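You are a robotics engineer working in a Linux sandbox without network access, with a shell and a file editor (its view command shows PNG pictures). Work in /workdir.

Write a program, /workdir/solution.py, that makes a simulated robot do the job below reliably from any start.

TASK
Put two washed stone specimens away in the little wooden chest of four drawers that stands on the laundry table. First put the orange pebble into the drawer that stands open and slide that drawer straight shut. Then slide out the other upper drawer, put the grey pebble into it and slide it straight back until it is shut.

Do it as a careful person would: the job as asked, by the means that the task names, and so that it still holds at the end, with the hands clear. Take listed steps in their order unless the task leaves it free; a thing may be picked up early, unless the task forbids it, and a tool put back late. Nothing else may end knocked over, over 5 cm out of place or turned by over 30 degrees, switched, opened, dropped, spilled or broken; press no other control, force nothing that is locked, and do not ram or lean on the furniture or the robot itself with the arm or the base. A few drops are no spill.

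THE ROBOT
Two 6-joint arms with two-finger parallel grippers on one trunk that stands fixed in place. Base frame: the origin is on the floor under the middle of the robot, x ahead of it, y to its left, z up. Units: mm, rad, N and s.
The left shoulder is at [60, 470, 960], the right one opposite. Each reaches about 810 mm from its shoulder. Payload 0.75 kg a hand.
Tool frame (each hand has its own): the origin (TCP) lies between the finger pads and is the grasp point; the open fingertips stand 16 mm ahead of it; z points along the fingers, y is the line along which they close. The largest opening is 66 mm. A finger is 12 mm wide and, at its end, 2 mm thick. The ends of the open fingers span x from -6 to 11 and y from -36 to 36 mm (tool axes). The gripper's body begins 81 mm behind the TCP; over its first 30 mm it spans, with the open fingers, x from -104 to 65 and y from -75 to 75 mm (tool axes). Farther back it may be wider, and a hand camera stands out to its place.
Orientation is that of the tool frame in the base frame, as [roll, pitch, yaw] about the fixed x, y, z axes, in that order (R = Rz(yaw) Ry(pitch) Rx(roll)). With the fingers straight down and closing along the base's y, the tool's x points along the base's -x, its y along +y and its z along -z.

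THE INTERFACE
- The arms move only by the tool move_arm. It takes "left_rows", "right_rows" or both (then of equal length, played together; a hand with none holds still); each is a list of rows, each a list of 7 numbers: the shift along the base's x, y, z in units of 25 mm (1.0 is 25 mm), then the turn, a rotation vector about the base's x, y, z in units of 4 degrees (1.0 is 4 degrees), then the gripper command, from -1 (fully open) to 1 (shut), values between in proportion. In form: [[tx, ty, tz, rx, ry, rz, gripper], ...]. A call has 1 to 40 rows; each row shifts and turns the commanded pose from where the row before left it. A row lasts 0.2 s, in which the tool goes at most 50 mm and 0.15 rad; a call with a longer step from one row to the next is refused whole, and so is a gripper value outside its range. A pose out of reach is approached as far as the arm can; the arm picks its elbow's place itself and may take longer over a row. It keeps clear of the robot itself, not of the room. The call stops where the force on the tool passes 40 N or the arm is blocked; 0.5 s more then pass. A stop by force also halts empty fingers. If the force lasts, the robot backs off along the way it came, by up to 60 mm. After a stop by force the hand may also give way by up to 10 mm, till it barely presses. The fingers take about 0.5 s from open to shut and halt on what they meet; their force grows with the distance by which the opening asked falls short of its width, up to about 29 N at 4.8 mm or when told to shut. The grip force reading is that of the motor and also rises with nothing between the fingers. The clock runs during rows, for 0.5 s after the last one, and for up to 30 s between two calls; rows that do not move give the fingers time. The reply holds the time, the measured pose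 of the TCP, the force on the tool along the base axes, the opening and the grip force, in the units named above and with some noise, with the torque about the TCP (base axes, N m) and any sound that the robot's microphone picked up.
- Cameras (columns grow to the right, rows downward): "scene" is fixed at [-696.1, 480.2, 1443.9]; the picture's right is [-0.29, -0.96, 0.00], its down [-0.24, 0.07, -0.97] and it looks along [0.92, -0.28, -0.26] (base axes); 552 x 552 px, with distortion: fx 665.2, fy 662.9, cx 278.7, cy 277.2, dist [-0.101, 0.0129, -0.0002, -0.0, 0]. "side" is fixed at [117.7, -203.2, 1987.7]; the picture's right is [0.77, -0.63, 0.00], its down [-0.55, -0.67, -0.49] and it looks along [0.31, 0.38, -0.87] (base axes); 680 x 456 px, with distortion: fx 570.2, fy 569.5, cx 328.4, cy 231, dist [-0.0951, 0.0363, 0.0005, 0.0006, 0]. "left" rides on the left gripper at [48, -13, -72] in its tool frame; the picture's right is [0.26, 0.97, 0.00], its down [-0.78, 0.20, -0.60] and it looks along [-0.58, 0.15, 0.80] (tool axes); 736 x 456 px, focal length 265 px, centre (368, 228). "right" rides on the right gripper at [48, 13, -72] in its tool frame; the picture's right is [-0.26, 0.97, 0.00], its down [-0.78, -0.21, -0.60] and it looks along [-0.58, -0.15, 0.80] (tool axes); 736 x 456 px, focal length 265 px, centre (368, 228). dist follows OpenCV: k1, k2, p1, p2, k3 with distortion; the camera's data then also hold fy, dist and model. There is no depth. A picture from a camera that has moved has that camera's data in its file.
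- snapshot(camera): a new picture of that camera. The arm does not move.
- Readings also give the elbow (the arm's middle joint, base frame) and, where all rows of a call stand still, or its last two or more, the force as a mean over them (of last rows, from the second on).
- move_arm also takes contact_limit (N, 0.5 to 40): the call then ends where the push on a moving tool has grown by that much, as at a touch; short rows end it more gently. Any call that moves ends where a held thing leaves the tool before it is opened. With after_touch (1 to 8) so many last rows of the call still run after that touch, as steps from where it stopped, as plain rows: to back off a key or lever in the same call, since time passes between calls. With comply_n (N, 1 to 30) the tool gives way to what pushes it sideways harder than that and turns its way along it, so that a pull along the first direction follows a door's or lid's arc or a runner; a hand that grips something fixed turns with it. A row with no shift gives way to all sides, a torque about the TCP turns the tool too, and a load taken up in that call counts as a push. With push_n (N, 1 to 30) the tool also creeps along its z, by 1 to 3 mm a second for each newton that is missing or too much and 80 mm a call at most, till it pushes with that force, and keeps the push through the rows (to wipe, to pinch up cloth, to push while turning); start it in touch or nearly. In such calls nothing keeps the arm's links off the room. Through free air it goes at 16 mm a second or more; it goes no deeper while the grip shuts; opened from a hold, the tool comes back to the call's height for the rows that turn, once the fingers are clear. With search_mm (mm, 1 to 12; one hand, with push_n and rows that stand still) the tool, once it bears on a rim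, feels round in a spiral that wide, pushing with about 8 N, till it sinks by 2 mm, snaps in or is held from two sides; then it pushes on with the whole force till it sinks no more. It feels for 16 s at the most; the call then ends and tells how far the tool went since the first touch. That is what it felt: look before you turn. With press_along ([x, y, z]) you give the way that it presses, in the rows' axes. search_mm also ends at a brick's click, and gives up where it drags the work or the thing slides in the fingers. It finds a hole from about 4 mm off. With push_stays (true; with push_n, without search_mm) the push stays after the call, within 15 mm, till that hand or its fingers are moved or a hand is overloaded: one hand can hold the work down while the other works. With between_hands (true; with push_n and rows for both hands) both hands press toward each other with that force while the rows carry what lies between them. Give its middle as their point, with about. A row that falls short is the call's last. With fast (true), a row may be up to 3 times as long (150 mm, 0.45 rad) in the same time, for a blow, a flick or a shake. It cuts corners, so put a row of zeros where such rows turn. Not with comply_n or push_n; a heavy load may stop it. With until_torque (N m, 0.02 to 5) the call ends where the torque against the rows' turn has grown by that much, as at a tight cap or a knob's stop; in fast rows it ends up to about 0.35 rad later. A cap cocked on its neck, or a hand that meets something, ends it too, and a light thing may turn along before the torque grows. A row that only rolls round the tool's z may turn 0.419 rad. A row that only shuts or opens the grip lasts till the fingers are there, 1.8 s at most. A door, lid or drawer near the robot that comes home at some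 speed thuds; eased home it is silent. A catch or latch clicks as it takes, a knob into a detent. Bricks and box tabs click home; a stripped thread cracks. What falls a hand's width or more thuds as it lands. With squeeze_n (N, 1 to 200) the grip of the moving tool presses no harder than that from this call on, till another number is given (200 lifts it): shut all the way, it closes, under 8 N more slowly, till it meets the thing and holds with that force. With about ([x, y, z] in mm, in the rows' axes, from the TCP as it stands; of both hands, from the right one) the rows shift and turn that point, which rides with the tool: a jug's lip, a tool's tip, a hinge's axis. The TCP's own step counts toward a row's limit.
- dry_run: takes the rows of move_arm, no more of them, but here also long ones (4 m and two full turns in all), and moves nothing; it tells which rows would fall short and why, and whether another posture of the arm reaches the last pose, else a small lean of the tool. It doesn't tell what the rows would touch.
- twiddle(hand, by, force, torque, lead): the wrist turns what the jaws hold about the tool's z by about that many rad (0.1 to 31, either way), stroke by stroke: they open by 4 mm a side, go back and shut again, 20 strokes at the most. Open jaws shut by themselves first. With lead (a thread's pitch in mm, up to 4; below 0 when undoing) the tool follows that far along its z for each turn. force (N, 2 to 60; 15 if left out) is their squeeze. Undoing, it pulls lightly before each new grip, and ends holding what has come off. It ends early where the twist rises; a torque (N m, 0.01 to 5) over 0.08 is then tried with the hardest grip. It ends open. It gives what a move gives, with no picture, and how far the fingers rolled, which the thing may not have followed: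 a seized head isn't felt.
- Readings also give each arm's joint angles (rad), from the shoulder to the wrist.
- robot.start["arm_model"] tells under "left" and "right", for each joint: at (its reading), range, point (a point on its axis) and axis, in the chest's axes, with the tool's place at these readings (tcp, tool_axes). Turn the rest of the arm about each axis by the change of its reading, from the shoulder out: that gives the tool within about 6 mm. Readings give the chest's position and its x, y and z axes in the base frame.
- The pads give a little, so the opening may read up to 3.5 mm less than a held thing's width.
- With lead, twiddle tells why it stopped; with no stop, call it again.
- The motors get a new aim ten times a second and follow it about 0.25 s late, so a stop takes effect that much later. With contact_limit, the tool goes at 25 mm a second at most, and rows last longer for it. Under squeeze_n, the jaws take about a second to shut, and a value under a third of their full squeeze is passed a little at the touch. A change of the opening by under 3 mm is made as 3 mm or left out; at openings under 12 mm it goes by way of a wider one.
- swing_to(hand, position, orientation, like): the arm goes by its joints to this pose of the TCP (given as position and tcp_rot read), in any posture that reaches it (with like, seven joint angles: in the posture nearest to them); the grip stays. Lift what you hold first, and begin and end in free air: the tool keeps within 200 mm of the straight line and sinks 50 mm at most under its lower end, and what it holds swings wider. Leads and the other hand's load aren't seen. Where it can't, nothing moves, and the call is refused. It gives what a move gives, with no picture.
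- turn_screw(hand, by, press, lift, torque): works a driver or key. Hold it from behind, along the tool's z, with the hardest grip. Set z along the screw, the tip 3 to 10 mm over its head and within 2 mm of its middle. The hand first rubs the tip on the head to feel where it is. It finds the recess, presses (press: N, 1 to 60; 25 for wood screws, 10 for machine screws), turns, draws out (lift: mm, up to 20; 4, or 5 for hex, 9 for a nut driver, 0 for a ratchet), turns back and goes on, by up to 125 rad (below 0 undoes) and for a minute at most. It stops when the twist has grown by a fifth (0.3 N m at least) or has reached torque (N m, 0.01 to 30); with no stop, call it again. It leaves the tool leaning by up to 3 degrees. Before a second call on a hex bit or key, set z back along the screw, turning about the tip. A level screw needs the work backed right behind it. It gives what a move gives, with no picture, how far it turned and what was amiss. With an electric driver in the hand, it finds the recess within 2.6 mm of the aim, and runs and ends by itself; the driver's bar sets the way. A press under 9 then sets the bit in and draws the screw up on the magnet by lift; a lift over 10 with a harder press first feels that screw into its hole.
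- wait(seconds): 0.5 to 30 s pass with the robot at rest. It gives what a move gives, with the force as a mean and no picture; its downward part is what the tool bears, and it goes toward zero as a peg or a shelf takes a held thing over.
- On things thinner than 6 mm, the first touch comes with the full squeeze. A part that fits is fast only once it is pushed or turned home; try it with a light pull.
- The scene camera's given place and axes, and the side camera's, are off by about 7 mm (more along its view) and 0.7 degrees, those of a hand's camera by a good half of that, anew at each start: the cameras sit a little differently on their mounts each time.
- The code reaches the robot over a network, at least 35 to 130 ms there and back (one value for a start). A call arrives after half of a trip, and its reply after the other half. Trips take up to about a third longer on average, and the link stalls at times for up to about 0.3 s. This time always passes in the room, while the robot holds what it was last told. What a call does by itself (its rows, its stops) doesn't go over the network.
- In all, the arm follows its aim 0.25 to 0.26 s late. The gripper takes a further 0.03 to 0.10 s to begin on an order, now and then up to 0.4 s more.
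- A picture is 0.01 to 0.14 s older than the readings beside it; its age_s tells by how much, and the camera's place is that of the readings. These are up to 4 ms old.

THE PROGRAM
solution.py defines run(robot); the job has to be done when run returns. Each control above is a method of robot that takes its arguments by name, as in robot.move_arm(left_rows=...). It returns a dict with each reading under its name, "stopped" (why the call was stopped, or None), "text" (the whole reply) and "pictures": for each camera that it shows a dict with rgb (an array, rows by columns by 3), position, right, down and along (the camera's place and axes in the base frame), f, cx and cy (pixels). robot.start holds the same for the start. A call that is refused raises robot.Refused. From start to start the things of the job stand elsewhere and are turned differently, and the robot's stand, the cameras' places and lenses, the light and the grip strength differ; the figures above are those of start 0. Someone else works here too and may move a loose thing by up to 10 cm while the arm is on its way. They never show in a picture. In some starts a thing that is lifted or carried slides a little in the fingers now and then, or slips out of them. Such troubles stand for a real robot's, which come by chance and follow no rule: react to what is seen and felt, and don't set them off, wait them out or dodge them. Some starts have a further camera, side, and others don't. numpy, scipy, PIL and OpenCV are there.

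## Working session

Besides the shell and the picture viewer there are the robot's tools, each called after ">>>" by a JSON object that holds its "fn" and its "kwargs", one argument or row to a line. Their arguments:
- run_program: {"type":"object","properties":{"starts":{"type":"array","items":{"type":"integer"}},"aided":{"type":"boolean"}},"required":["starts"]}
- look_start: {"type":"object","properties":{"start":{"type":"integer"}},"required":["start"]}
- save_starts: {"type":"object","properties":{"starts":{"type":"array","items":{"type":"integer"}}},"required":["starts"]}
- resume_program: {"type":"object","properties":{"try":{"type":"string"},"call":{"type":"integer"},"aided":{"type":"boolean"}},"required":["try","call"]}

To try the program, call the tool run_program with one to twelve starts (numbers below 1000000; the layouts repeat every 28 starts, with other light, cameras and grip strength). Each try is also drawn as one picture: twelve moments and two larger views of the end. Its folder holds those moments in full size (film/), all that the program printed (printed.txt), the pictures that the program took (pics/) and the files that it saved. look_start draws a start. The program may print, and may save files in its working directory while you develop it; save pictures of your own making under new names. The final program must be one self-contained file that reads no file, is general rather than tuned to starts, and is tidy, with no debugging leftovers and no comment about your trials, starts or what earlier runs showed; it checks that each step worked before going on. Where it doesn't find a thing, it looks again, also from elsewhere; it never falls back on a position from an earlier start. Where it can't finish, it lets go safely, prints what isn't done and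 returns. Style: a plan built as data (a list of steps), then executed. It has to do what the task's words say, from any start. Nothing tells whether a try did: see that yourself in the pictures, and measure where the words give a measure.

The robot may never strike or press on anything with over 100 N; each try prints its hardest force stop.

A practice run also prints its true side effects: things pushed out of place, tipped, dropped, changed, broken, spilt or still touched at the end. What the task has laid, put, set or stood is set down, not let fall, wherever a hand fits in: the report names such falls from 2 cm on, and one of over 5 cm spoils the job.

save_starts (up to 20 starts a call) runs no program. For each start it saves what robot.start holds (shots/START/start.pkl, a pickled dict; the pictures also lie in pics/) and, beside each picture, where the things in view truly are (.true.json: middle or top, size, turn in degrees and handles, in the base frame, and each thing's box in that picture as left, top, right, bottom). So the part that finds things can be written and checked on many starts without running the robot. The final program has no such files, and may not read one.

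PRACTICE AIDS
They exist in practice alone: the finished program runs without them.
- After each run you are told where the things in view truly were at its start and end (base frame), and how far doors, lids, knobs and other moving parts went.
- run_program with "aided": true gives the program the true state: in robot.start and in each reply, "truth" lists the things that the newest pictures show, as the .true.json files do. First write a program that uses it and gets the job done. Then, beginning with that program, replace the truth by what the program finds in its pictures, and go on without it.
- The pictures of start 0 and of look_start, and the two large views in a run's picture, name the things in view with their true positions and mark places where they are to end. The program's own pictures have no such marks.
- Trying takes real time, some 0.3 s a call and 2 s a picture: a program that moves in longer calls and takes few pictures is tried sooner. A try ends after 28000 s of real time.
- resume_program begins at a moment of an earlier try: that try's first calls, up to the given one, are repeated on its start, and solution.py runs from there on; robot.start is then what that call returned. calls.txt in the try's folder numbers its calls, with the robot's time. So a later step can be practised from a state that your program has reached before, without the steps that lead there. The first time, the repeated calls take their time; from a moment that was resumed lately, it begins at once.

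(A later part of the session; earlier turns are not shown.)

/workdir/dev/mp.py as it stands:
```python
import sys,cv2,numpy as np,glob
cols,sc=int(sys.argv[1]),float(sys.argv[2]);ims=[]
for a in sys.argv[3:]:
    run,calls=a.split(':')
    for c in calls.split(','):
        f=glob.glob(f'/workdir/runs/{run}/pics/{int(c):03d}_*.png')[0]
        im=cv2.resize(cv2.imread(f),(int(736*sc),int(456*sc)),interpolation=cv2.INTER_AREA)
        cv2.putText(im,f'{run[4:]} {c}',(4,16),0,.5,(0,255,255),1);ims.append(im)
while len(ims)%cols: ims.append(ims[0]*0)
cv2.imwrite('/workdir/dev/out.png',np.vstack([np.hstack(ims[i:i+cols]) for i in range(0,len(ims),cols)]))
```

>>> {"fn": "run_program", "kwargs": {
  "starts": [44007,58851,64761,70670,76579,82473,88389,94291,100203,106101,112024,117913]
}}

```text
start 44007: the program ran to its end; ended at 447 s after 219 calls; force stops 0; side effects: none; picture: runs/023_start44007/film.png
truly, at the start (base frame, mm): agate pebble middle [463.0, -144.0, 910.0], turned 36.0 degrees; upper right drawer of the little chest top [603.0, 66.0, 980.0], turned -90.0 degrees; little chest upper right drawer middle [602.0, 66.0, 1001.0], slid to 55.0 (shut 0.0, open 55.0); little chest upper left drawer middle [657.0, 173.0, 1001.0], slid to 0.0 (shut 0.0, open 55.0); granite pebble middle [431.0, 149.0, 915.0], turned 29.0 degrees; upper left drawer of the little chest top [658.0, 173.0, 980.0], turned -90.0 degrees; spray bottle trigger middle [400.0, -403.0, 1125.0], turned to -0.0 degrees (shut 0.0, open 20.0); spray bottle middle [400.0, -440.0, 1035.0], turned -90.0 degrees; fuse box cover middle [380.0, 634.0, 1357.0], turned to -0.0 degrees (shut 0.0, open 100.0); fuse box main breaker middle [264.0, 650.0, 1381.0],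 turned to 28.0 degrees (shut -28.0, open 28.0); mussel shell middle [539.0, -200.0, 910.0], turned -90.0 degrees
truly, at the end (base frame, mm): agate pebble middle [652.0, 39.0, 990.0], turned 67.0 degrees; little chest upper right drawer middle [663.0, 62.0, 1001.0], slid to 0.0 (shut 0.0, open 55.0); little chest upper left drawer middle [658.0, 169.0, 1001.0], slid to 0.0 (shut 0.0, open 55.0); granite pebble middle [665.0, 165.0, 994.0], turned -9.0 degrees; spray bottle trigger middle [400.0, -403.0, 1125.0], turned to -0.0 degrees (shut 0.0, open 20.0); fuse box main breaker middle [264.0, 650.0, 1381.0], turned to 28.0 degrees (shut -28.0, open 28.0); fuse box cover middle [380.0, 634.0, 1357.0], turned to -0.0 degrees (shut 0.0, open 100.0); spray bottle middle [400.0, -440.0, 1035.0], turned -90.0 degrees
truly, parts that move: little chest upper right drawer slides from 0 (shut) to 55 (open) mm: 55 at the start, -0 to 55 on the way, 0 at the end; little chest upper left drawer slides from 0 (shut) to 55 (open) mm: 0 at the start, 0 to 52.4 on the way, 0 at the end; spray bottle trigger turns from 0 (shut) to 20 (open) degrees: -0 at the start, -0 to -0 on the way, -0 at the end; fuse box cover turns from 0 (shut) to 100 (open) degrees: -0 at the start, -0 to -0 on the way, -0 at the end; fuse box main breaker turns from -28 (shut) to 28 (open) degrees: 28 at the start, 28 to 28 on the way, 28 at the end; little chest lower left drawer slides from 0 (shut) to 55 (open) mm: 0 at the start, 0 to 0 on the way, 0 at the end; little chest lower right drawer slides from 0 (shut) to 55 (open) mm: 0 at the start, 0 to 0 on the way, 0 at the end; iron heat dial turns from 0 (shut) to 270 (open) degrees: 0 at the start, 0 to 0 on the way, 0 at the end
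Done: both pebbles are in their drawers, and the drawers are shut.

start 58851: the program ran to its end; ended at 367 s after 176 calls; force stops 0; side effects: none; picture: runs/023_start58851/film.png
truly, at the start (base frame, mm): agate pebble middle [340.0, -31.0, 910.0], turned -161.0 degrees; upper right drawer of the little chest top [553.0, 16.0, 980.0], turned -90.0 degrees; little chest upper right drawer middle [552.0, 16.0, 1001.0], slid to 55.0 (shut 0.0, open 55.0); little chest upper left drawer middle [607.0, 123.0, 1001.0], slid to 0.0 (shut 0.0, open 55.0); granite pebble middle [313.0, 263.0, 915.0], turned 78.0 degrees; upper left drawer of the little chest top [608.0, 123.0, 980.0], turned -90.0 degrees; spray bottle trigger middle [350.0, -453.0, 1125.0], turned to -0.0 degrees (shut 0.0, open 20.0); spray bottle middle [350.0, -490.0, 1035.0], turned -90.0 degrees; mussel shell middle [425.0, -178.0, 910.0], turned -90.0 degrees; iron heat dial middle [650.0, -365.0, 979.0], turned to 0.0 degrees (shut 0.0, open 270.0); laundry table left drawer middle [416.0, 282.0, 798.0], slid to 0.0 (shut 0.0, open 270.0); iron middle [650.0, -350.0, 976.0], turned -90.0 degrees
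truly, at the end (base frame, mm): agate pebble middle [616.0, 4.0, 990.0], turned -118.0 degrees; upper right drawer of the little chest top [611.0, 13.0, 980.0], turned -89.0 degrees; little chest upper right drawer middle [610.0, 13.0, 1001.0], slid to 0.1 (shut 0.0, open 55.0); little chest upper left drawer middle [608.0, 120.0, 1001.0], slid to 0.1 (shut 0.0, open 55.0); granite pebble middle [623.0, 111.0, 994.0], turned 141.0 degrees; upper left drawer of the little chest top [608.0, 120.0, 980.0], turned -89.0 degrees; spray bottle trigger middle [350.0, -453.0, 1125.0], turned to -0.0 degrees (shut 0.0, open 20.0); spray bottle middle [350.0, -490.0, 1035.0], turned -90.0 degrees; mussel shell middle [425.0, -178.0, 910.0], turned -90.0 degrees
truly, parts that move: little chest upper right drawer slides from 0 (shut) to 55 (open) mm: 55 at the start, -0 to 55 on the way, 0.1 at the end; little chest upper left drawer slides from 0 (shut) to 55 (open) mm: 0 at the start, 0 to 55 on the way, 0.1 at the end; spray bottle trigger turns from 0 (shut) to 20 (open) degrees: -0 at the start, -0 to -0 on the way, -0 at the end; iron heat dial turns from 0 (shut) to 270 (open) degrees: 0 at the start, 0 to 0 on the way, 0 at the end; laundry table left drawer slides from 0 (shut) to 270 (open) mm: 0 at the start, 0 to 0 on the way, 0 at the end; little chest lower left drawer slides from 0 (shut) to 55 (open) mm: 0 at the start, 0 to 0 on the way, 0 at the end; little chest lower right drawer slides from 0 (shut) to 55 (open) mm: 0 at the start, 0 to 0 on the way, 0 at the end; laundry table right drawer slides from 0 (shut) to 270 (open) mm: 0 at the start, 0 to 0 on the way, 0 at the end
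Done: both pebbles are in their drawers, and the drawers are shut.

start 64761: the program ran to its end; ended at 367 s after 173 calls; force stops 0; side effects: none; picture: runs/023_start64761/film.png
truly, at the start (base frame, mm): agate pebble middle [416.0, 35.0, 910.0], turned -179.0 degrees; upper right drawer of the little chest top [553.0, 16.0, 980.0], turned -90.0 degrees; little chest upper right drawer middle [552.0, 16.0, 1001.0], slid to 55.0 (shut 0.0, open 55.0); little chest upper left drawer middle [607.0, 123.0, 1001.0], slid to 0.0 (shut 0.0, open 55.0); granite pebble middle [498.0, 339.0, 915.0], turned 158.0 degrees; upper left drawer of the little chest top [608.0, 123.0, 980.0], turned -90.0 degrees; spray bottle trigger middle [350.0, -453.0, 1125.0], turned to -0.0 degrees (shut 0.0, open 20.0); spray bottle middle [350.0, -490.0, 1035.0], turned -90.0 degrees; fuse box cover middle [330.0, 584.0, 1357.0], turned to -0.0 degrees (shut 0.0, open 100.0); iron heat dial middle [650.0, -365.0, 979.0], turned to 0.0 degrees (shut 0.0, open 270.0); iron middle [650.0, -350.0, 976.0], turned -90.0 degrees
truly, at the end (base frame, mm): agate pebble middle [625.0, 5.0, 990.0], turned -131.0 degrees; little chest upper right drawer middle [609.0, 15.0, 1001.0], slid to 0.1 (shut 0.0, open 55.0); little chest upper left drawer middle [608.0, 122.0, 1001.0], slid to 0.1 (shut 0.0, open 55.0); granite pebble middle [625.0, 110.0, 994.0], turned 157.0 degrees; upper left drawer of the little chest top [609.0, 122.0, 980.0], turned -89.0 degrees; spray bottle trigger middle [350.0, -453.0, 1125.0], turned to -0.0 degrees (shut 0.0, open 20.0); fuse box cover middle [330.0, 584.0, 1357.0], turned to -0.0 degrees (shut 0.0, open 100.0);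 spray bottle middle [350.0, -490.0, 1035.0], turned -90.0 degrees
truly, parts that move: little chest upper right drawer slides from 0 (shut) to 55 (open) mm: 55 at the start, -0 to 55 on the way, 0.1 at the end; little chest upper left drawer slides from 0 (shut) to 55 (open) mm: 0 at the start, 0 to 55 on the way, 0.1 at the end; spray bottle trigger turns from 0 (shut) to 20 (open) degrees: -0 at the start, -0 to -0 on the way, -0 at the end; fuse box cover turns from 0 (shut) to 100 (open) degrees: -0 at the start, -0 to -0 on the way, -0 at the end; iron heat dial turns from 0 (shut) to 270 (open) degrees: 0 at the start, 0 to 0 on the way, 0 at the end; little chest lower left drawer slides from 0 (shut) to 55 (open) mm: 0 at the start, 0 to 0 on the way, 0 at the end; little chest lower right drawer slides from 0 (shut) to 55 (open) mm: 0 at the start, 0 to 0 on the way, 0 at the end
Done: both pebbles are in their drawers, and the drawers are shut.

start 70670: the program ran to its end; ended at 380 s after 184 calls; force stops 0; side effects: none; picture: runs/023_start70670/film.png
truly, at the start (base frame, mm): agate pebble middle [368.0, -41.0, 910.0], turned 49.0 degrees; upper right drawer of the little chest top [553.0, 16.0, 980.0], turned -90.0 degrees; little chest upper right drawer middle [552.0, 16.0, 1001.0], slid to 55.0 (shut 0.0, open 55.0); little chest upper left drawer middle [607.0, 123.0, 1001.0], slid to 0.0 (shut 0.0, open 55.0); granite pebble middle [369.0, 173.0, 915.0], turned 72.0 degrees; spray bottle trigger middle [350.0, -453.0, 1125.0], turned to -0.0 degrees (shut 0.0, open 20.0); spray bottle middle [350.0, -490.0, 1035.0], turned -90.0 degrees; fuse box cover middle [330.0, 584.0, 1357.0], turned to -0.0 degrees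 (shut 0.0, open 100.0); fuse box sockets breaker middle [258.0, 605.0, 1379.0], turned to 28.0 degrees (shut -28.0, open 28.0); fuse box lights breaker middle [240.0, 605.0, 1379.0], turned to 28.0 degrees (shut -28.0, open 28.0); fuse box main breaker middle [214.0, 600.0, 1381.0], turned to 28.0 degrees (shut -28.0, open 28.0); fuse box oven breaker middle [420.0, 605.0, 1379.0], turned to 28.0 degrees (shut -28.0, open 28.0); iron heat dial middle [650.0, -365.0, 979.0], turned to 0.0 degrees (shut 0.0, open 270.0); iron middle [650.0, -350.0, 976.0], turned -90.0 degrees
truly, at the end (base frame, mm): agate pebble middle [620.0, 12.0, 990.0], turned 151.0 degrees; little chest upper right drawer middle [611.0, 12.0, 1001.0], slid to 0.0 (shut 0.0, open 55.0); little chest upper left drawer middle [608.0, 119.0, 1001.0], slid to 0.3 (shut 0.0, open 55.0); granite pebble middle [625.0, 114.0, 994.0], turned 137.0 degrees; upper left drawer of the little chest top [609.0, 119.0, 980.0], turned -89.0 degrees; spray bottle trigger middle [350.0, -453.0, 1125.0], turned to -0.0 degrees (shut 0.0, open 20.0); fuse box cover middle [330.0, 584.0, 1357.0], turned to -0.0 degrees (shut 0.0, open 100.0); fuse box sockets breaker middle [258.0, 605.0, 1379.0], turned to 28.0 degrees (shut -28.0, open 28.0); fuse box lights breaker middle [240.0, 605.0, 1379.0], turned to 28.0 degrees (shut -28.0, open 28.0); fuse box main breaker middle [214.0, 600.0, 1381.0], turned to 28.0 degrees (shut -28.0, open 28.0); spray bottle middle [350.0, -490.0, 1035.0], turned -90.0 degrees; fuse box oven breaker middle [420.0, 605.0, 1379.0], turned to 28.0 degrees (shut -28.0, open 28.0)
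truly, parts that move: little chest upper right drawer slides from 0 (shut) to 55 (open) mm: 55 at the start, -0 to 55 on the way, 0 at the end; little chest upper left drawer slides from 0 (shut) to 55 (open) mm: 0 at the start, 0 to 54.8 on the way, 0.3 at the end; spray bottle trigger turns from 0 (shut) to 20 (open) degrees: -0 at the start, -0 to -0 on the way, -0 at the end; fuse box cover turns from 0 (shut) to 100 (open) degrees: -0 at the start, -0 to -0 on the way, -0 at the end; fuse box sockets breaker turns from -28 (shut) to 28 (open) degrees: 28 at the start, 28 to 28 on the way, 28 at the end; fuse box lights breaker turns from -28 (shut) to 28 (open) degrees: 28 at the start, 28 to 28 on the way, 28 at the end; fuse box main breaker turns from -28 (shut) to 28 (open) degrees: 28 at the start, 28 to 28 on the way, 28 at the end; fuse box oven breaker turns from -28 (shut) to 28 (open) degrees: 28 at the start, 28 to 28 on the way, 28 at the end
Done: both pebbles are in their drawers, and the drawers are shut.

start 76579: the program ran to its end; ended at 389 s after 182 calls; force stops 0; side effects: none; picture: runs/023_start76579/film.png
truly, at the start (base frame, mm): agate pebble middle [272.0, -86.0, 910.0], turned -39.0 degrees; upper right drawer of the little chest top [553.0, 16.0, 980.0], turned -90.0 degrees; little chest upper right drawer middle [552.0, 16.0, 1001.0], slid to 55.0 (shut 0.0, open 55.0); little chest upper left drawer middle [607.0, 123.0, 1001.0], slid to 0.0 (shut 0.0, open 55.0); granite pebble middle [272.0, 237.0, 915.0], turned 10.0 degrees; upper left drawer of the little chest top [608.0, 123.0, 980.0], turned -90.0 degrees; spray bottle trigger middle [350.0, -453.0, 1125.0], turned to -0.0 degrees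 (shut 0.0, open 20.0); spray bottle middle [350.0, -490.0, 1035.0], turned -90.0 degrees; fuse box cover middle [330.0, 584.0, 1357.0], turned to -0.0 degrees (shut 0.0, open 100.0); fuse box main breaker middle [214.0, 600.0, 1381.0], turned to 28.0 degrees (shut -28.0, open 28.0); mussel shell middle [359.0, -178.0, 910.0], turned -90.0 degrees; iron heat dial middle [650.0, -365.0, 979.0], turned to 0.0 degrees (shut 0.0, open 270.0); iron middle [650.0, -350.0, 976.0], turned -90.0 degrees
truly, at the end (base frame, mm): agate pebble middle [624.0, 7.0, 990.0], turned 16.0 degrees; little chest upper right drawer middle [612.0, 12.0, 1001.0], slid to 0.0 (shut 0.0, open 55.0); little chest upper left drawer middle [610.0, 119.0, 1001.0], slid to 0.0 (shut 0.0, open 55.0); granite pebble middle [620.0, 111.0, 994.0], turned -9.0 degrees; upper left drawer of the little chest top [610.0, 119.0, 980.0], turned -89.0 degrees; spray bottle trigger middle [350.0, -453.0, 1125.0], turned to -0.0 degrees (shut 0.0, open 20.0); fuse box cover middle [330.0, 584.0, 1357.0], turned to -0.0 degrees (shut 0.0, open 100.0); fuse box main breaker middle [214.0, 600.0, 1381.0], turned to 28.0 degrees (shut -28.0, open 28.0); spray bottle middle [350.0, -490.0, 1035.0], turned -90.0 degrees; mussel shell middle [359.0, -178.0, 910.0], turned -90.0 degrees
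truly, parts that move: little chest upper right drawer slides from 0 (shut) to 55 (open) mm: 55 at the start, -0 to 55 on the way, 0 at the end; little chest upper left drawer slides from 0 (shut) to 55 (open) mm: 0 at the start, 0 to 55 on the way, 0 at the end; spray bottle trigger turns from 0 (shut) to 20 (open) degrees: -0 at the start, -0 to -0 on the way, -0 at the end; fuse box cover turns from 0 (shut) to 100 (open) degrees: -0 at the start, -0 to -0 on the way, -0 at the end; fuse box main breaker turns from -28 (shut) to 28 (open) degrees: 28 at the start, 28 to 28 on the way, 28 at the end; iron heat dial turns from 0 (shut) to 270 (open) degrees: 0 at the start, 0 to 0 on the way, 0 at the end; little chest lower left drawer slides from 0 (shut) to 55 (open) mm: 0 at the start, 0 to 0 on the way, 0 at the end; little chest lower right drawer slides from 0 (shut) to 55 (open) mm: 0 at the start, 0 to 0 on the way, 0 at the end
Done: both pebbles are in their drawers, and the drawers are shut.

start 82473: the program ran to its end; ended at 408 s after 191 calls; force stops 0; side effects: none; picture: runs/023_start82473/film.png
truly, at the start (base frame, mm): agate pebble middle [361.0, -184.0, 910.0], turned 145.0 degrees; upper right drawer of the little chest top [603.0, 166.0, 980.0], turned -90.0 degrees; little chest upper right drawer middle [602.0, 166.0, 1001.0], slid to 55.0 (shut 0.0, open 55.0); little chest upper left drawer middle [657.0, 273.0, 1001.0], slid to 0.0 (shut 0.0, open 55.0); granite pebble middle [541.0, 250.0, 915.0], turned -113.0 degrees; upper left drawer of the little chest top [658.0, 273.0, 980.0], turned -90.0 degrees; spray bottle trigger middle [400.0, -303.0, 1125.0], turned to -0.0 degrees (shut 0.0, open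 20.0); spray bottle middle [400.0, -340.0, 1035.0], turned -90.0 degrees; mussel shell middle [539.0, -185.0, 910.0], turned -90.0 degrees
truly, at the end (base frame, mm): upper right drawer of the little chest top [668.0, 168.0, 980.0], turned -96.0 degrees; little chest upper right drawer middle [667.0, 168.0, 1001.0], slid to 0.1 (shut 0.0, open 55.0); little chest upper left drawer middle [679.0, 274.0, 1001.0], slid to -0.0 (shut 0.0, open 55.0); granite pebble middle [677.0, 274.0, 994.0], turned -138.0 degrees; spray bottle trigger middle [400.0, -303.0, 1125.0], turned to -0.0 degrees (shut 0.0, open 20.0); spray bottle middle [400.0, -340.0, 1035.0], turned -90.0 degrees; fuse box cover middle [380.0, 734.0, 1357.0], turned to -0.0 degrees (shut 0.0, open 100.0); mussel shell middle [539.0, -185.0, 910.0], turned -90.0 degrees
truly, parts that move: little chest upper right drawer slides from 0 (shut) to 55 (open) mm: 55 at the start, -0 to 55 on the way, 0.1 at the end; little chest upper left drawer slides from 0 (shut) to 55 (open) mm: 0 at the start, 0 to 52.9 on the way, -0 at the end; spray bottle trigger turns from 0 (shut) to 20 (open) degrees: -0 at the start, -0 to -0 on the way, -0 at the end; little chest lower left drawer slides from 0 (shut) to 55 (open) mm: 0 at the start, 0 to 0 on the way, 0 at the end; little chest lower right drawer slides from 0 (shut) to 55 (open) mm: 0 at the start, 0 to 0 on the way, 0 at the end; laundry table left drawer slides from 0 (shut) to 270 (open) mm: 0 at the start, 0 to 0 on the way, 0 at the end; laundry table right drawer slides from 0 (shut) to 270 (open) mm: 0 at the start, 0 to 0 on the way, 0 at the end; iron heat dial turns from 0 (shut) to 270 (open) degrees: 0 at the start, 0 to 0 on the way, 0 at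 the end
slide it shut: the fingers do not hold the knob
Done: both pebbles are in their drawers, and the drawers are shut.

start 88389: the program ran to its end; ended at 426 s after 197 calls; force stops 0; side effects: none; picture: runs/023_start88389/film.png
truly, at the start (base frame, mm): agate pebble middle [365.0, 9.0, 910.0], turned -150.0 degrees; upper right drawer of the little chest top [603.0, -34.0, 980.0], turned -90.0 degrees; little chest upper right drawer middle [602.0, -34.0, 1001.0], slid to 55.0 (shut 0.0, open 55.0); little chest upper left drawer middle [657.0, 73.0, 1001.0], slid to 0.0 (shut 0.0, open 55.0); granite pebble middle [450.0, 123.0, 915.0], turned -141.0 degrees; spray bottle trigger middle [400.0, -503.0, 1125.0], turned to -0.0 degrees (shut 0.0, open 20.0); spray bottle middle [400.0, -540.0, 1035.0], turned -90.0 degrees; fuse box cover middle [380.0, 534.0, 1357.0], turned to -0.0 degrees (shut 0.0, open 100.0); fuse box main breaker middle [264.0, 550.0, 1381.0], turned to 28.0 degrees (shut -28.0, open 28.0); iron heat dial middle [700.0, -415.0, 979.0], turned to 0.0 degrees (shut 0.0, open 270.0)
truly, at the end (base frame, mm): agate pebble middle [674.0, -25.0, 990.0], turned 154.0 degrees; upper right drawer of the little chest top [661.0, -36.0, 980.0], turned -90.0 degrees; little chest upper right drawer middle [660.0, -36.0, 1001.0], slid to 0.0 (shut 0.0, open 55.0); little chest upper left drawer middle [660.0, 71.0, 1001.0], slid to -0.0 (shut 0.0, open 55.0); granite pebble middle [672.0, 67.0, 994.0], turned -53.0 degrees; upper left drawer of the little chest top [661.0, 71.0, 980.0], turned -90.0 degrees; spray bottle trigger middle [400.0, -503.0, 1125.0], turned to -0.0 degrees (shut 0.0, open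 20.0); fuse box main breaker middle [264.0, 550.0, 1381.0], turned to 28.0 degrees (shut -28.0, open 28.0); fuse box cover middle [380.0, 534.0, 1357.0], turned to -0.0 degrees (shut 0.0, open 100.0); spray bottle middle [400.0, -540.0, 1035.0], turned -90.0 degrees
truly, parts that move: little chest upper right drawer slides from 0 (shut) to 55 (open) mm: 55 at the start, -0 to 55 on the way, 0 at the end; little chest upper left drawer slides from 0 (shut) to 55 (open) mm: 0 at the start, 0 to 53.9 on the way, -0 at the end; spray bottle trigger turns from 0 (shut) to 20 (open) degrees: -0 at the start, -0 to -0 on the way, -0 at the end; fuse box cover turns from 0 (shut) to 100 (open) degrees: -0 at the start, -0 to -0 on the way, -0 at the end; fuse box main breaker turns from -28 (shut) to 28 (open) degrees: 28 at the start, 28 to 28 on the way, 28 at the end; iron heat dial turns from 0 (shut) to 270 (open) degrees: 0 at the start, 0 to 0 on the way, 0 at the end; little chest lower left drawer slides from 0 (shut) to 55 (open) mm: 0 at the start, 0 to 0 on the way, 0 at the end; little chest lower right drawer slides from 0 (shut) to 55 (open) mm: 0 at the start, 0 to 0 on the way, 0 at the end
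put the orange pebble into the open drawer: the orange pebble slipped out
Done: both pebbles are in their drawers, and the drawers are shut.

start 94291: the program ran to its end; ended at 384 s after 171 calls; force stops 0; side effects: none; picture: runs/023_start94291/film.png
truly, at the start (base frame, mm): agate pebble middle [475.0, -195.0, 910.0], turned -14.0 degrees; upper right drawer of the little chest top [553.0, 16.0, 980.0], turned -90.0 degrees; little chest upper right drawer middle [552.0, 16.0, 1001.0], slid to 55.0 (shut 0.0, open 55.0); little chest upper left drawer middle [607.0, 123.0, 1001.0], slid to 0.0 (shut 0.0, open 55.0); granite pebble middle [336.0, -23.0, 915.0], turned -22.0 degrees; upper left drawer of the little chest top [608.0, 123.0, 980.0], turned -90.0 degrees; spray bottle trigger middle [350.0, -453.0, 1125.0], turned to -0.0 degrees (shut 0.0, open 20.0); spray bottle middle [350.0, -490.0, 1035.0], turned -90.0 degrees; fuse box cover middle [330.0, 584.0, 1357.0], turned to -0.0 degrees (shut 0.0, open 100.0); fuse box lights breaker middle [240.0, 605.0, 1379.0], turned to 28.0 degrees (shut -28.0, open 28.0); fuse box main breaker middle [214.0, 600.0, 1381.0], turned to 28.0 degrees (shut -28.0, open 28.0); mussel shell middle [489.0, -319.0, 910.0], turned -90.0 degrees; iron heat dial middle [650.0, -365.0, 979.0], turned to 0.0 degrees (shut 0.0, open 270.0); iron middle [650.0, -350.0, 976.0], turned -90.0 degrees
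truly, at the end (base frame, mm): agate pebble middle [623.0, 38.0, 990.0], turned 30.0 degrees; little chest upper right drawer middle [610.0, 14.0, 1001.0], slid to 0.0 (shut 0.0, open 55.0); little chest upper left drawer middle [609.0, 121.0, 1001.0], slid to 0.0 (shut 0.0, open 55.0); granite pebble middle [621.0, 114.0, 994.0], turned 8.0 degrees; spray bottle trigger middle [350.0, -453.0, 1125.0], turned to -0.0 degrees (shut 0.0, open 20.0); fuse box cover middle [330.0, 584.0, 1357.0], turned to -0.0 degrees (shut 0.0, open 100.0); fuse box lights breaker middle [240.0, 605.0, 1379.0], turned to 28.0 degrees (shut -28.0, open 28.0); fuse box main breaker middle [214.0, 600.0, 1381.0], turned to 28.0 degrees (shut -28.0, open 28.0); spray bottle middle [350.0, -490.0, 1035.0], turned -90.0 degrees; mussel shell middle [489.0, -319.0, 910.0], turned -90.0 degrees
truly, parts that move: little chest upper right drawer slides from 0 (shut) to 55 (open) mm: 55 at the start, -0 to 55 on the way, 0 at the end; little chest upper left drawer slides from 0 (shut) to 55 (open) mm: 0 at the start, 0 to 55 on the way, 0 at the end; spray bottle trigger turns from 0 (shut) to 20 (open) degrees: -0 at the start, -0 to -0 on the way, -0 at the end; fuse box cover turns from 0 (shut) to 100 (open) degrees: -0 at the start, -0 to -0 on the way, -0 at the end; fuse box lights breaker turns from -28 (shut) to 28 (open) degrees: 28 at the start, 28 to 28 on the way, 28 at the end; fuse box main breaker turns from -28 (shut) to 28 (open) degrees: 28 at the start, 28 to 28 on the way, 28 at the end; iron heat dial turns from 0 (shut) to 270 (open) degrees: 0 at the start, 0 to 0 on the way, 0 at the end; little chest lower left drawer slides from 0 (shut) to 55 (open) mm: 0 at the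 start, 0 to 0 on the way, 0 at the end
Done: both pebbles are in their drawers, and the drawers are shut.

start 100203: the program ran to its end; ended at 364 s after 176 calls; force stops 0; side effects: none; picture: runs/023_start100203/film.png
truly, at the start (base frame, mm): agate pebble middle [463.0, -144.0, 910.0], turned 36.0 degrees; upper right drawer of the little chest top [603.0, 66.0, 980.0], turned -90.0 degrees; little chest upper right drawer middle [602.0, 66.0, 1001.0], slid to 55.0 (shut 0.0, open 55.0); little chest upper left drawer middle [657.0, 173.0, 1001.0], slid to 0.0 (shut 0.0, open 55.0); granite pebble middle [431.0, 149.0, 915.0], turned 29.0 degrees; upper left drawer of the little chest top [658.0, 173.0, 980.0], turned -90.0 degrees; spray bottle trigger middle [400.0, -403.0, 1125.0], turned to -0.0 degrees (shut 0.0, open 20.0); spray bottle middle [400.0, -440.0, 1035.0], turned -90.0 degrees; mussel shell middle [539.0, -200.0, 910.0], turned -90.0 degrees
truly, at the end (base frame, mm): agate pebble middle [654.0, 50.0, 990.0], turned 75.0 degrees; upper right drawer of the little chest top [663.0, 62.0, 980.0], turned -90.0 degrees; little chest upper right drawer middle [663.0, 62.0, 1001.0], slid to 0.0 (shut 0.0, open 55.0); little chest upper left drawer middle [664.0, 169.0, 1001.0], slid to 0.0 (shut 0.0, open 55.0); granite pebble middle [681.0, 170.0, 998.0], turned -27.0 degrees; spray bottle trigger middle [400.0, -403.0, 1125.0], turned to -0.0 degrees (shut 0.0, open 20.0); spray bottle middle [400.0, -440.0, 1035.0], turned -90.0 degrees; mussel shell middle [539.0, -200.0, 910.0], turned -90.0 degrees
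truly, parts that move: little chest upper right drawer slides from 0 (shut) to 55 (open) mm: 55 at the start, -0 to 55 on the way, 0 at the end; little chest upper left drawer slides from 0 (shut) to 55 (open) mm: 0 at the start, 0 to 53.9 on the way, 0 at the end; spray bottle trigger turns from 0 (shut) to 20 (open) degrees: -0 at the start, -0 to -0 on the way, -0 at the end; little chest lower left drawer slides from 0 (shut) to 55 (open) mm: 0 at the start, 0 to 0 on the way, 0 at the end; little chest lower right drawer slides from 0 (shut) to 55 (open) mm: 0 at the start, 0 to 0 on the way, 0 at the end; iron heat dial turns from 0 (shut) to 270 (open) degrees: 0 at the start, 0 to 0 on the way, 0 at the end
Done: both pebbles are in their drawers, and the drawers are shut.

start 106101: the program ran to its end; ended at 342 s after 165 calls; force stops 0; side effects: none; picture: runs/023_start106101/film.png
truly, at the start (base frame, mm): agate pebble middle [395.0, 56.0, 910.0], turned 160.0 degrees; upper right drawer of the little chest top [603.0, 66.0, 980.0], turned -90.0 degrees; little chest upper right drawer middle [602.0, 66.0, 1001.0], slid to 55.0 (shut 0.0, open 55.0); little chest upper left drawer middle [657.0, 173.0, 1001.0], slid to 0.0 (shut 0.0, open 55.0); granite pebble middle [436.0, 220.0, 915.0], turned 58.0 degrees; upper left drawer of the little chest top [658.0, 173.0, 980.0], turned -90.0 degrees; spray bottle trigger middle [400.0, -403.0, 1125.0], turned to -0.0 degrees (shut 0.0, open 20.0); spray bottle middle [400.0, -440.0, 1035.0], turned -90.0 degrees; laundry table left drawer middle [466.0, 332.0, 798.0], slid to 0.0 (shut 0.0, open 270.0)
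truly, at the end (base frame, mm): agate pebble middle [675.0, 53.0, 990.0], turned -160.0 degrees; upper right drawer of the little chest top [660.0, 63.0, 980.0], turned -88.0 degrees; little chest upper right drawer middle [660.0, 63.0, 1001.0], slid to 0.0 (shut 0.0, open 55.0); little chest upper left drawer middle [657.0, 170.0, 1001.0], slid to 0.0 (shut 0.0, open 55.0); granite pebble middle [670.0, 166.0, 994.0], turned 164.0 degrees; upper left drawer of the little chest top [657.0, 170.0, 980.0], turned -88.0 degrees; spray bottle trigger middle [400.0, -403.0, 1125.0], turned to -0.0 degrees (shut 0.0, open 20.0); spray bottle middle [400.0, -440.0, 1035.0], turned -90.0 degrees
truly, parts that move: little chest upper right drawer slides from 0 (shut) to 55 (open) mm: 55 at the start, -0 to 55 on the way, 0 at the end; little chest upper left drawer slides from 0 (shut) to 55 (open) mm: 0 at the start, 0 to 54.5 on the way, 0 at the end; spray bottle trigger turns from 0 (shut) to 20 (open) degrees: -0 at the start, -0 to -0 on the way, -0 at the end; laundry table left drawer slides from 0 (shut) to 270 (open) mm: 0 at the start, 0 to 0 on the way, 0 at the end; little chest lower left drawer slides from 0 (shut) to 55 (open) mm: 0 at the start, 0 to 0 on the way, 0 at the end; little chest lower right drawer slides from 0 (shut) to 55 (open) mm: 0 at the start, 0 to 0 on the way, 0 at the end; laundry table right drawer slides from 0 (shut) to 270 (open) mm: 0 at the start, 0 to 0 on the way, 0 at the end; iron heat dial turns from 0 (shut) to 270 (open) degrees: 0 at the start, 0 to 0 on the way, 0 at the end
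Done: both pebbles are in their drawers, and the drawers are shut.

start 112024: the program ran to its end; ended at 433 s after 205 calls; force stops 0; side effects: none; picture: runs/023_start112024/film.png
truly, at the start (base frame, mm): agate pebble middle [506.0, 114.0, 910.0], turned -26.0 degrees; upper right drawer of the little chest top [553.0, 116.0, 980.0], turned -90.0 degrees; little chest upper right drawer middle [552.0, 116.0, 1001.0], slid to 55.0 (shut 0.0, open 55.0); little chest upper left drawer middle [607.0, 223.0, 1001.0], slid to 0.0 (shut 0.0, open 55.0); granite pebble middle [316.0, 309.0, 915.0], turned -91.0 degrees; upper left drawer of the little chest top [608.0, 223.0, 980.0], turned -90.0 degrees; spray bottle trigger middle [350.0, -353.0, 1125.0], turned to -0.0 degrees (shut 0.0, open 20.0); spray bottle middle [350.0, -390.0, 1035.0], turned -90.0 degrees; little chest middle [613.0, 170.0, 975.0], turned -90.0 degrees; little chest lower left drawer middle [607.0, 223.0, 933.0], slid to 0.0 (shut 0.0, open 55.0); iron heat dial middle [650.0, -265.0, 979.0], turned to 0.0 degrees (shut 0.0, open 270.0)
truly, at the end (base frame, mm): agate pebble middle [628.0, 110.0, 989.0], turned -3.0 degrees; upper right drawer of the little chest top [611.0, 115.0, 980.0], turned -90.0 degrees; little chest upper right drawer middle [611.0, 115.0, 1001.0], slid to 0.0 (shut 0.0, open 55.0); little chest upper left drawer middle [610.0, 222.0, 1001.0], slid to 0.0 (shut 0.0, open 55.0); granite pebble middle [602.0, 222.0, 994.0], turned -21.0 degrees; spray bottle trigger middle [350.0, -353.0, 1125.0], turned to -0.0 degrees (shut 0.0, open 20.0); spray bottle middle [350.0, -390.0, 1035.0], turned -90.0 degrees
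truly, parts that move: little chest upper right drawer slides from 0 (shut) to 55 (open) mm: 55 at the start, -0 to 55 on the way, 0 at the end; little chest upper left drawer slides from 0 (shut) to 55 (open) mm: 0 at the start, 0 to 55 on the way, 0 at the end; spray bottle trigger turns from 0 (shut) to 20 (open) degrees: -0 at the start, -0 to -0 on the way, -0 at the end; little chest lower left drawer slides from 0 (shut) to 55 (open) mm: 0 at the start, 0 to 0 on the way, 0 at the end; iron heat dial turns from 0 (shut) to 270 (open) degrees: 0 at the start, 0 to 0 on the way, 0 at the end; little chest lower right drawer slides from 0 (shut) to 55 (open) mm: 0 at the start, 0 to 0 on the way, 0 at the end; buttons drawer slides from 0 (shut) to 122 (open) mm: 0 at the start, 0 to 0 on the way, 0 at the end; fuse box cover turns from 0 (shut) to 100 (open) degrees: -0 at the start, -0 to -0 on the way, -0 at the end
put the orange pebble into the open drawer: the orange pebble slipped out
put the orange pebble into the open drawer: the left hand lost its load
Done: both pebbles are in their drawers, and the drawers are shut.

start 117913: the program ran to its end; ended at 404 s after 198 calls; force stops 0; side effects: none; picture: runs/023_start117913/film.png
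truly, at the start (base frame, mm): agate pebble middle [271.0, -139.0, 910.0], turned -154.0 degrees; upper right drawer of the little chest top [553.0, 16.0, 980.0], turned -90.0 degrees; little chest upper right drawer middle [552.0, 16.0, 1001.0], slid to 55.0 (shut 0.0, open 55.0); little chest upper left drawer middle [607.0, 123.0, 1001.0], slid to 0.0 (shut 0.0, open 55.0); granite pebble middle [325.0, 302.0, 915.0], turned 108.0 degrees; spray bottle trigger middle [350.0, -453.0, 1125.0], turned to -0.0 degrees (shut 0.0, open 20.0); spray bottle middle [350.0, -490.0, 1035.0], turned -90.0 degrees; fuse box cover middle [330.0, 584.0, 1357.0], turned to -0.0 degrees (shut 0.0, open 100.0); fuse box main breaker middle [214.0, 600.0, 1381.0], turned to 28.0 degrees (shut -28.0, open 28.0); mussel shell middle [391.0, -178.0, 910.0], turned -90.0 degrees; iron heat dial middle [650.0, -365.0, 979.0], turned to 0.0 degrees (shut 0.0, open 270.0); iron middle [650.0, -350.0, 976.0], turned -90.0 degrees
truly, at the end (base frame, mm): agate pebble middle [634.0, 5.0, 995.0], turned -99.0 degrees; upper right drawer of the little chest top [610.0, 15.0, 980.0], turned -91.0 degrees; little chest upper right drawer middle [609.0, 15.0, 1001.0], slid to 0.0 (shut 0.0, open 55.0); little chest upper left drawer middle [611.0, 122.0, 1001.0], slid to -0.0 (shut 0.0, open 55.0); granite pebble middle [627.0, 119.0, 994.0], turned 139.0 degrees; upper left drawer of the little chest top [611.0, 122.0, 980.0], turned -91.0 degrees; spray bottle trigger middle [350.0, -453.0, 1125.0], turned to -0.0 degrees (shut 0.0, open 20.0); fuse box cover middle [330.0, 584.0, 1357.0], turned to -0.0 degrees (shut 0.0, open 100.0); spray bottle middle [350.0, -490.0, 1035.0],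 turned -90.0 degrees; mussel shell middle [391.0, -178.0, 910.0], turned -90.0 degrees
truly, parts that move: little chest upper right drawer slides from 0 (shut) to 55 (open) mm: 55 at the start, -0 to 55 on the way, 0 at the end; little chest upper left drawer slides from 0 (shut) to 55 (open) mm: 0 at the start, 0 to 53.9 on the way, -0 at the end; spray bottle trigger turns from 0 (shut) to 20 (open) degrees: -0 at the start, -0 to -0 on the way, -0 at the end; fuse box cover turns from 0 (shut) to 100 (open) degrees: -0 at the start, -0 to -0 on the way, -0 at the end; fuse box main breaker turns from -28 (shut) to 28 (open) degrees: 28 at the start, 28 to 28 on the way, 28 at the end; iron heat dial turns from 0 (shut) to 270 (open) degrees: 0 at the start, 0 to 0 on the way, 0 at the end; little chest lower left drawer slides from 0 (shut) to 55 (open) mm: 0 at the start, 0 to 0 on the way, 0 at the end; little chest lower right drawer slides from 0 (shut) to 55 (open) mm: 0 at the start, 0 to 0 on the way, 0 at the end
Done: both pebbles are in their drawers, and the drawers are shut.
```

```bash
cd /workdir; L=$(ls runs/023_start82473/pics | grep -E "left.png|right.png" | sed -E 's/^0*([0-9]+)_.*/\1/' | awk '$1>20' | tr '\n' ',' | sed 's/,$//'); echo $L; python3 dev/mp.py 6 0.42 023_start82473:$L
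```

```text
30,33,45,49,67,70,92,94,97,113,116,135,138,140,142,152,155,162,165,178,182,184,186,190,205,207,226
```

View /workdir/dev/out.png

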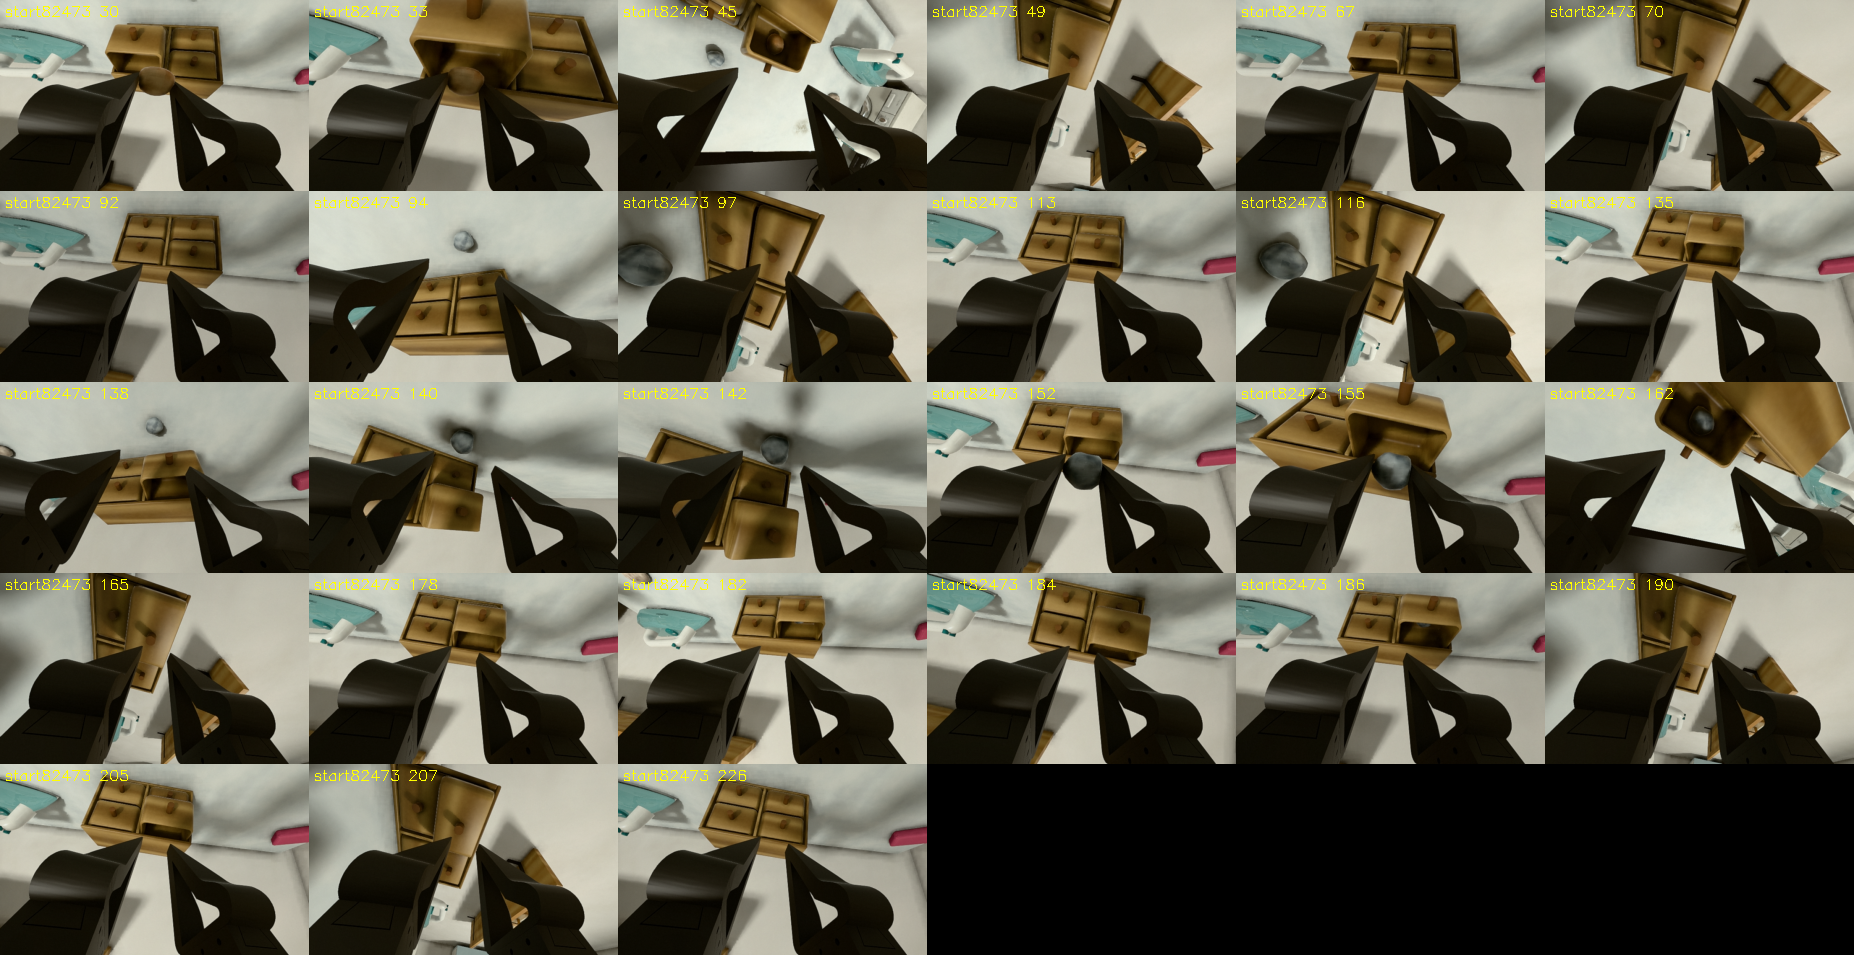

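View /workdir/runs/023_start82473/film.png

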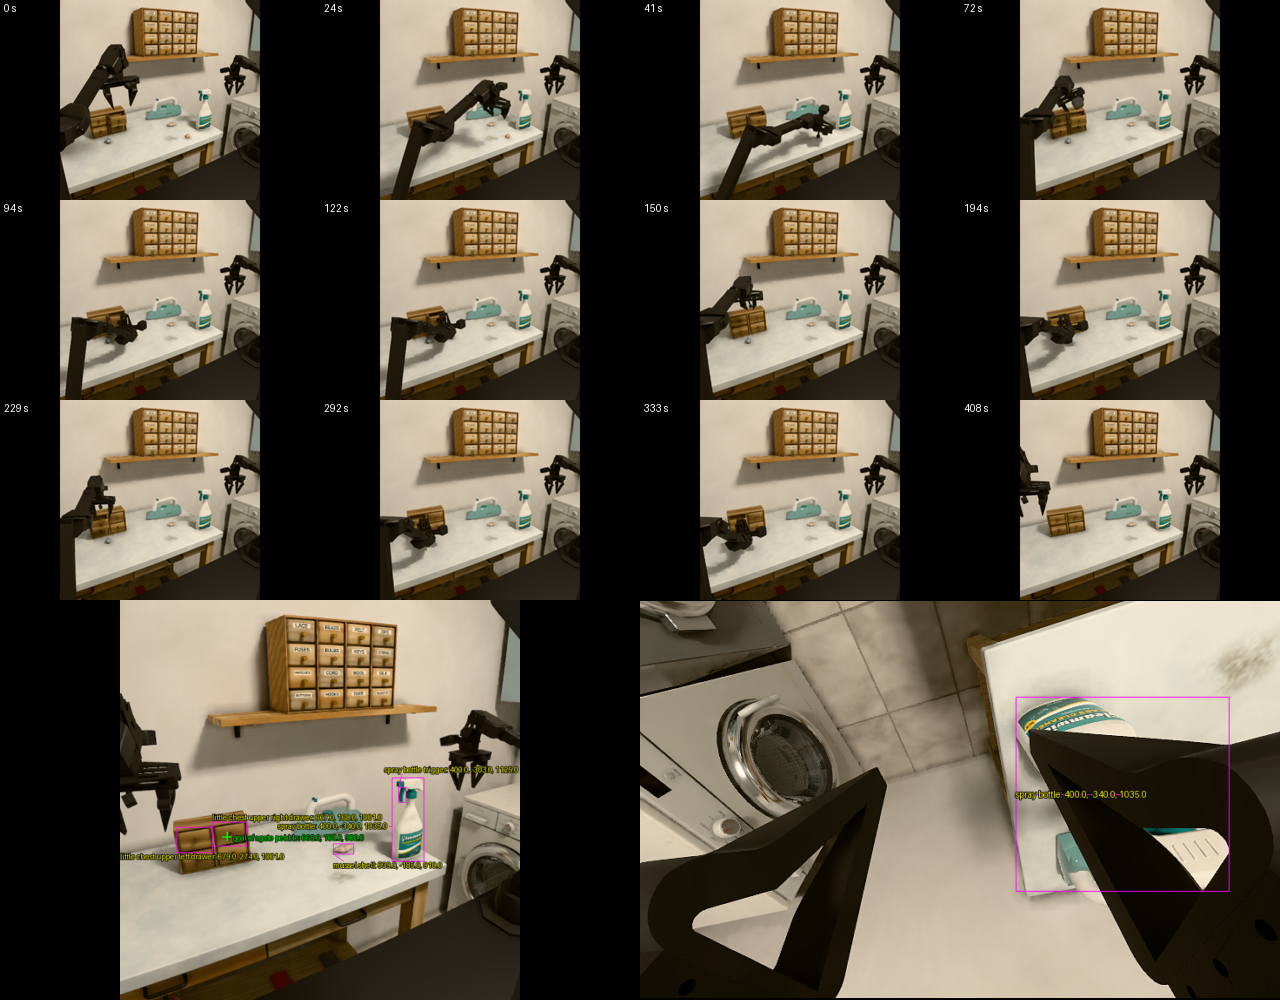

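```bash
cd /workdir && md5sum solution.py runs/023_start82473/solution.py runs/023_start117913/solution.py && grep -n -E "open\(|pickle|truth|import " solution.py
```

```text
e3dd51c1b0a49659c22ac06b3e45a2c5  solution.py
e3dd51c1b0a49659c22ac06b3e45a2c5  runs/023_start82473/solution.py
e3dd51c1b0a49659c22ac06b3e45a2c5  runs/023_start117913/solution.py
6:from contextlib import contextmanager, suppress
7:from dataclasses import dataclass
8:from itertools import product
9:from typing import NamedTuple
11:import cv2
12:import numpy as np
13:from scipy.spatial import cKDTree
14:from scipy.spatial.transform import Rotation
```

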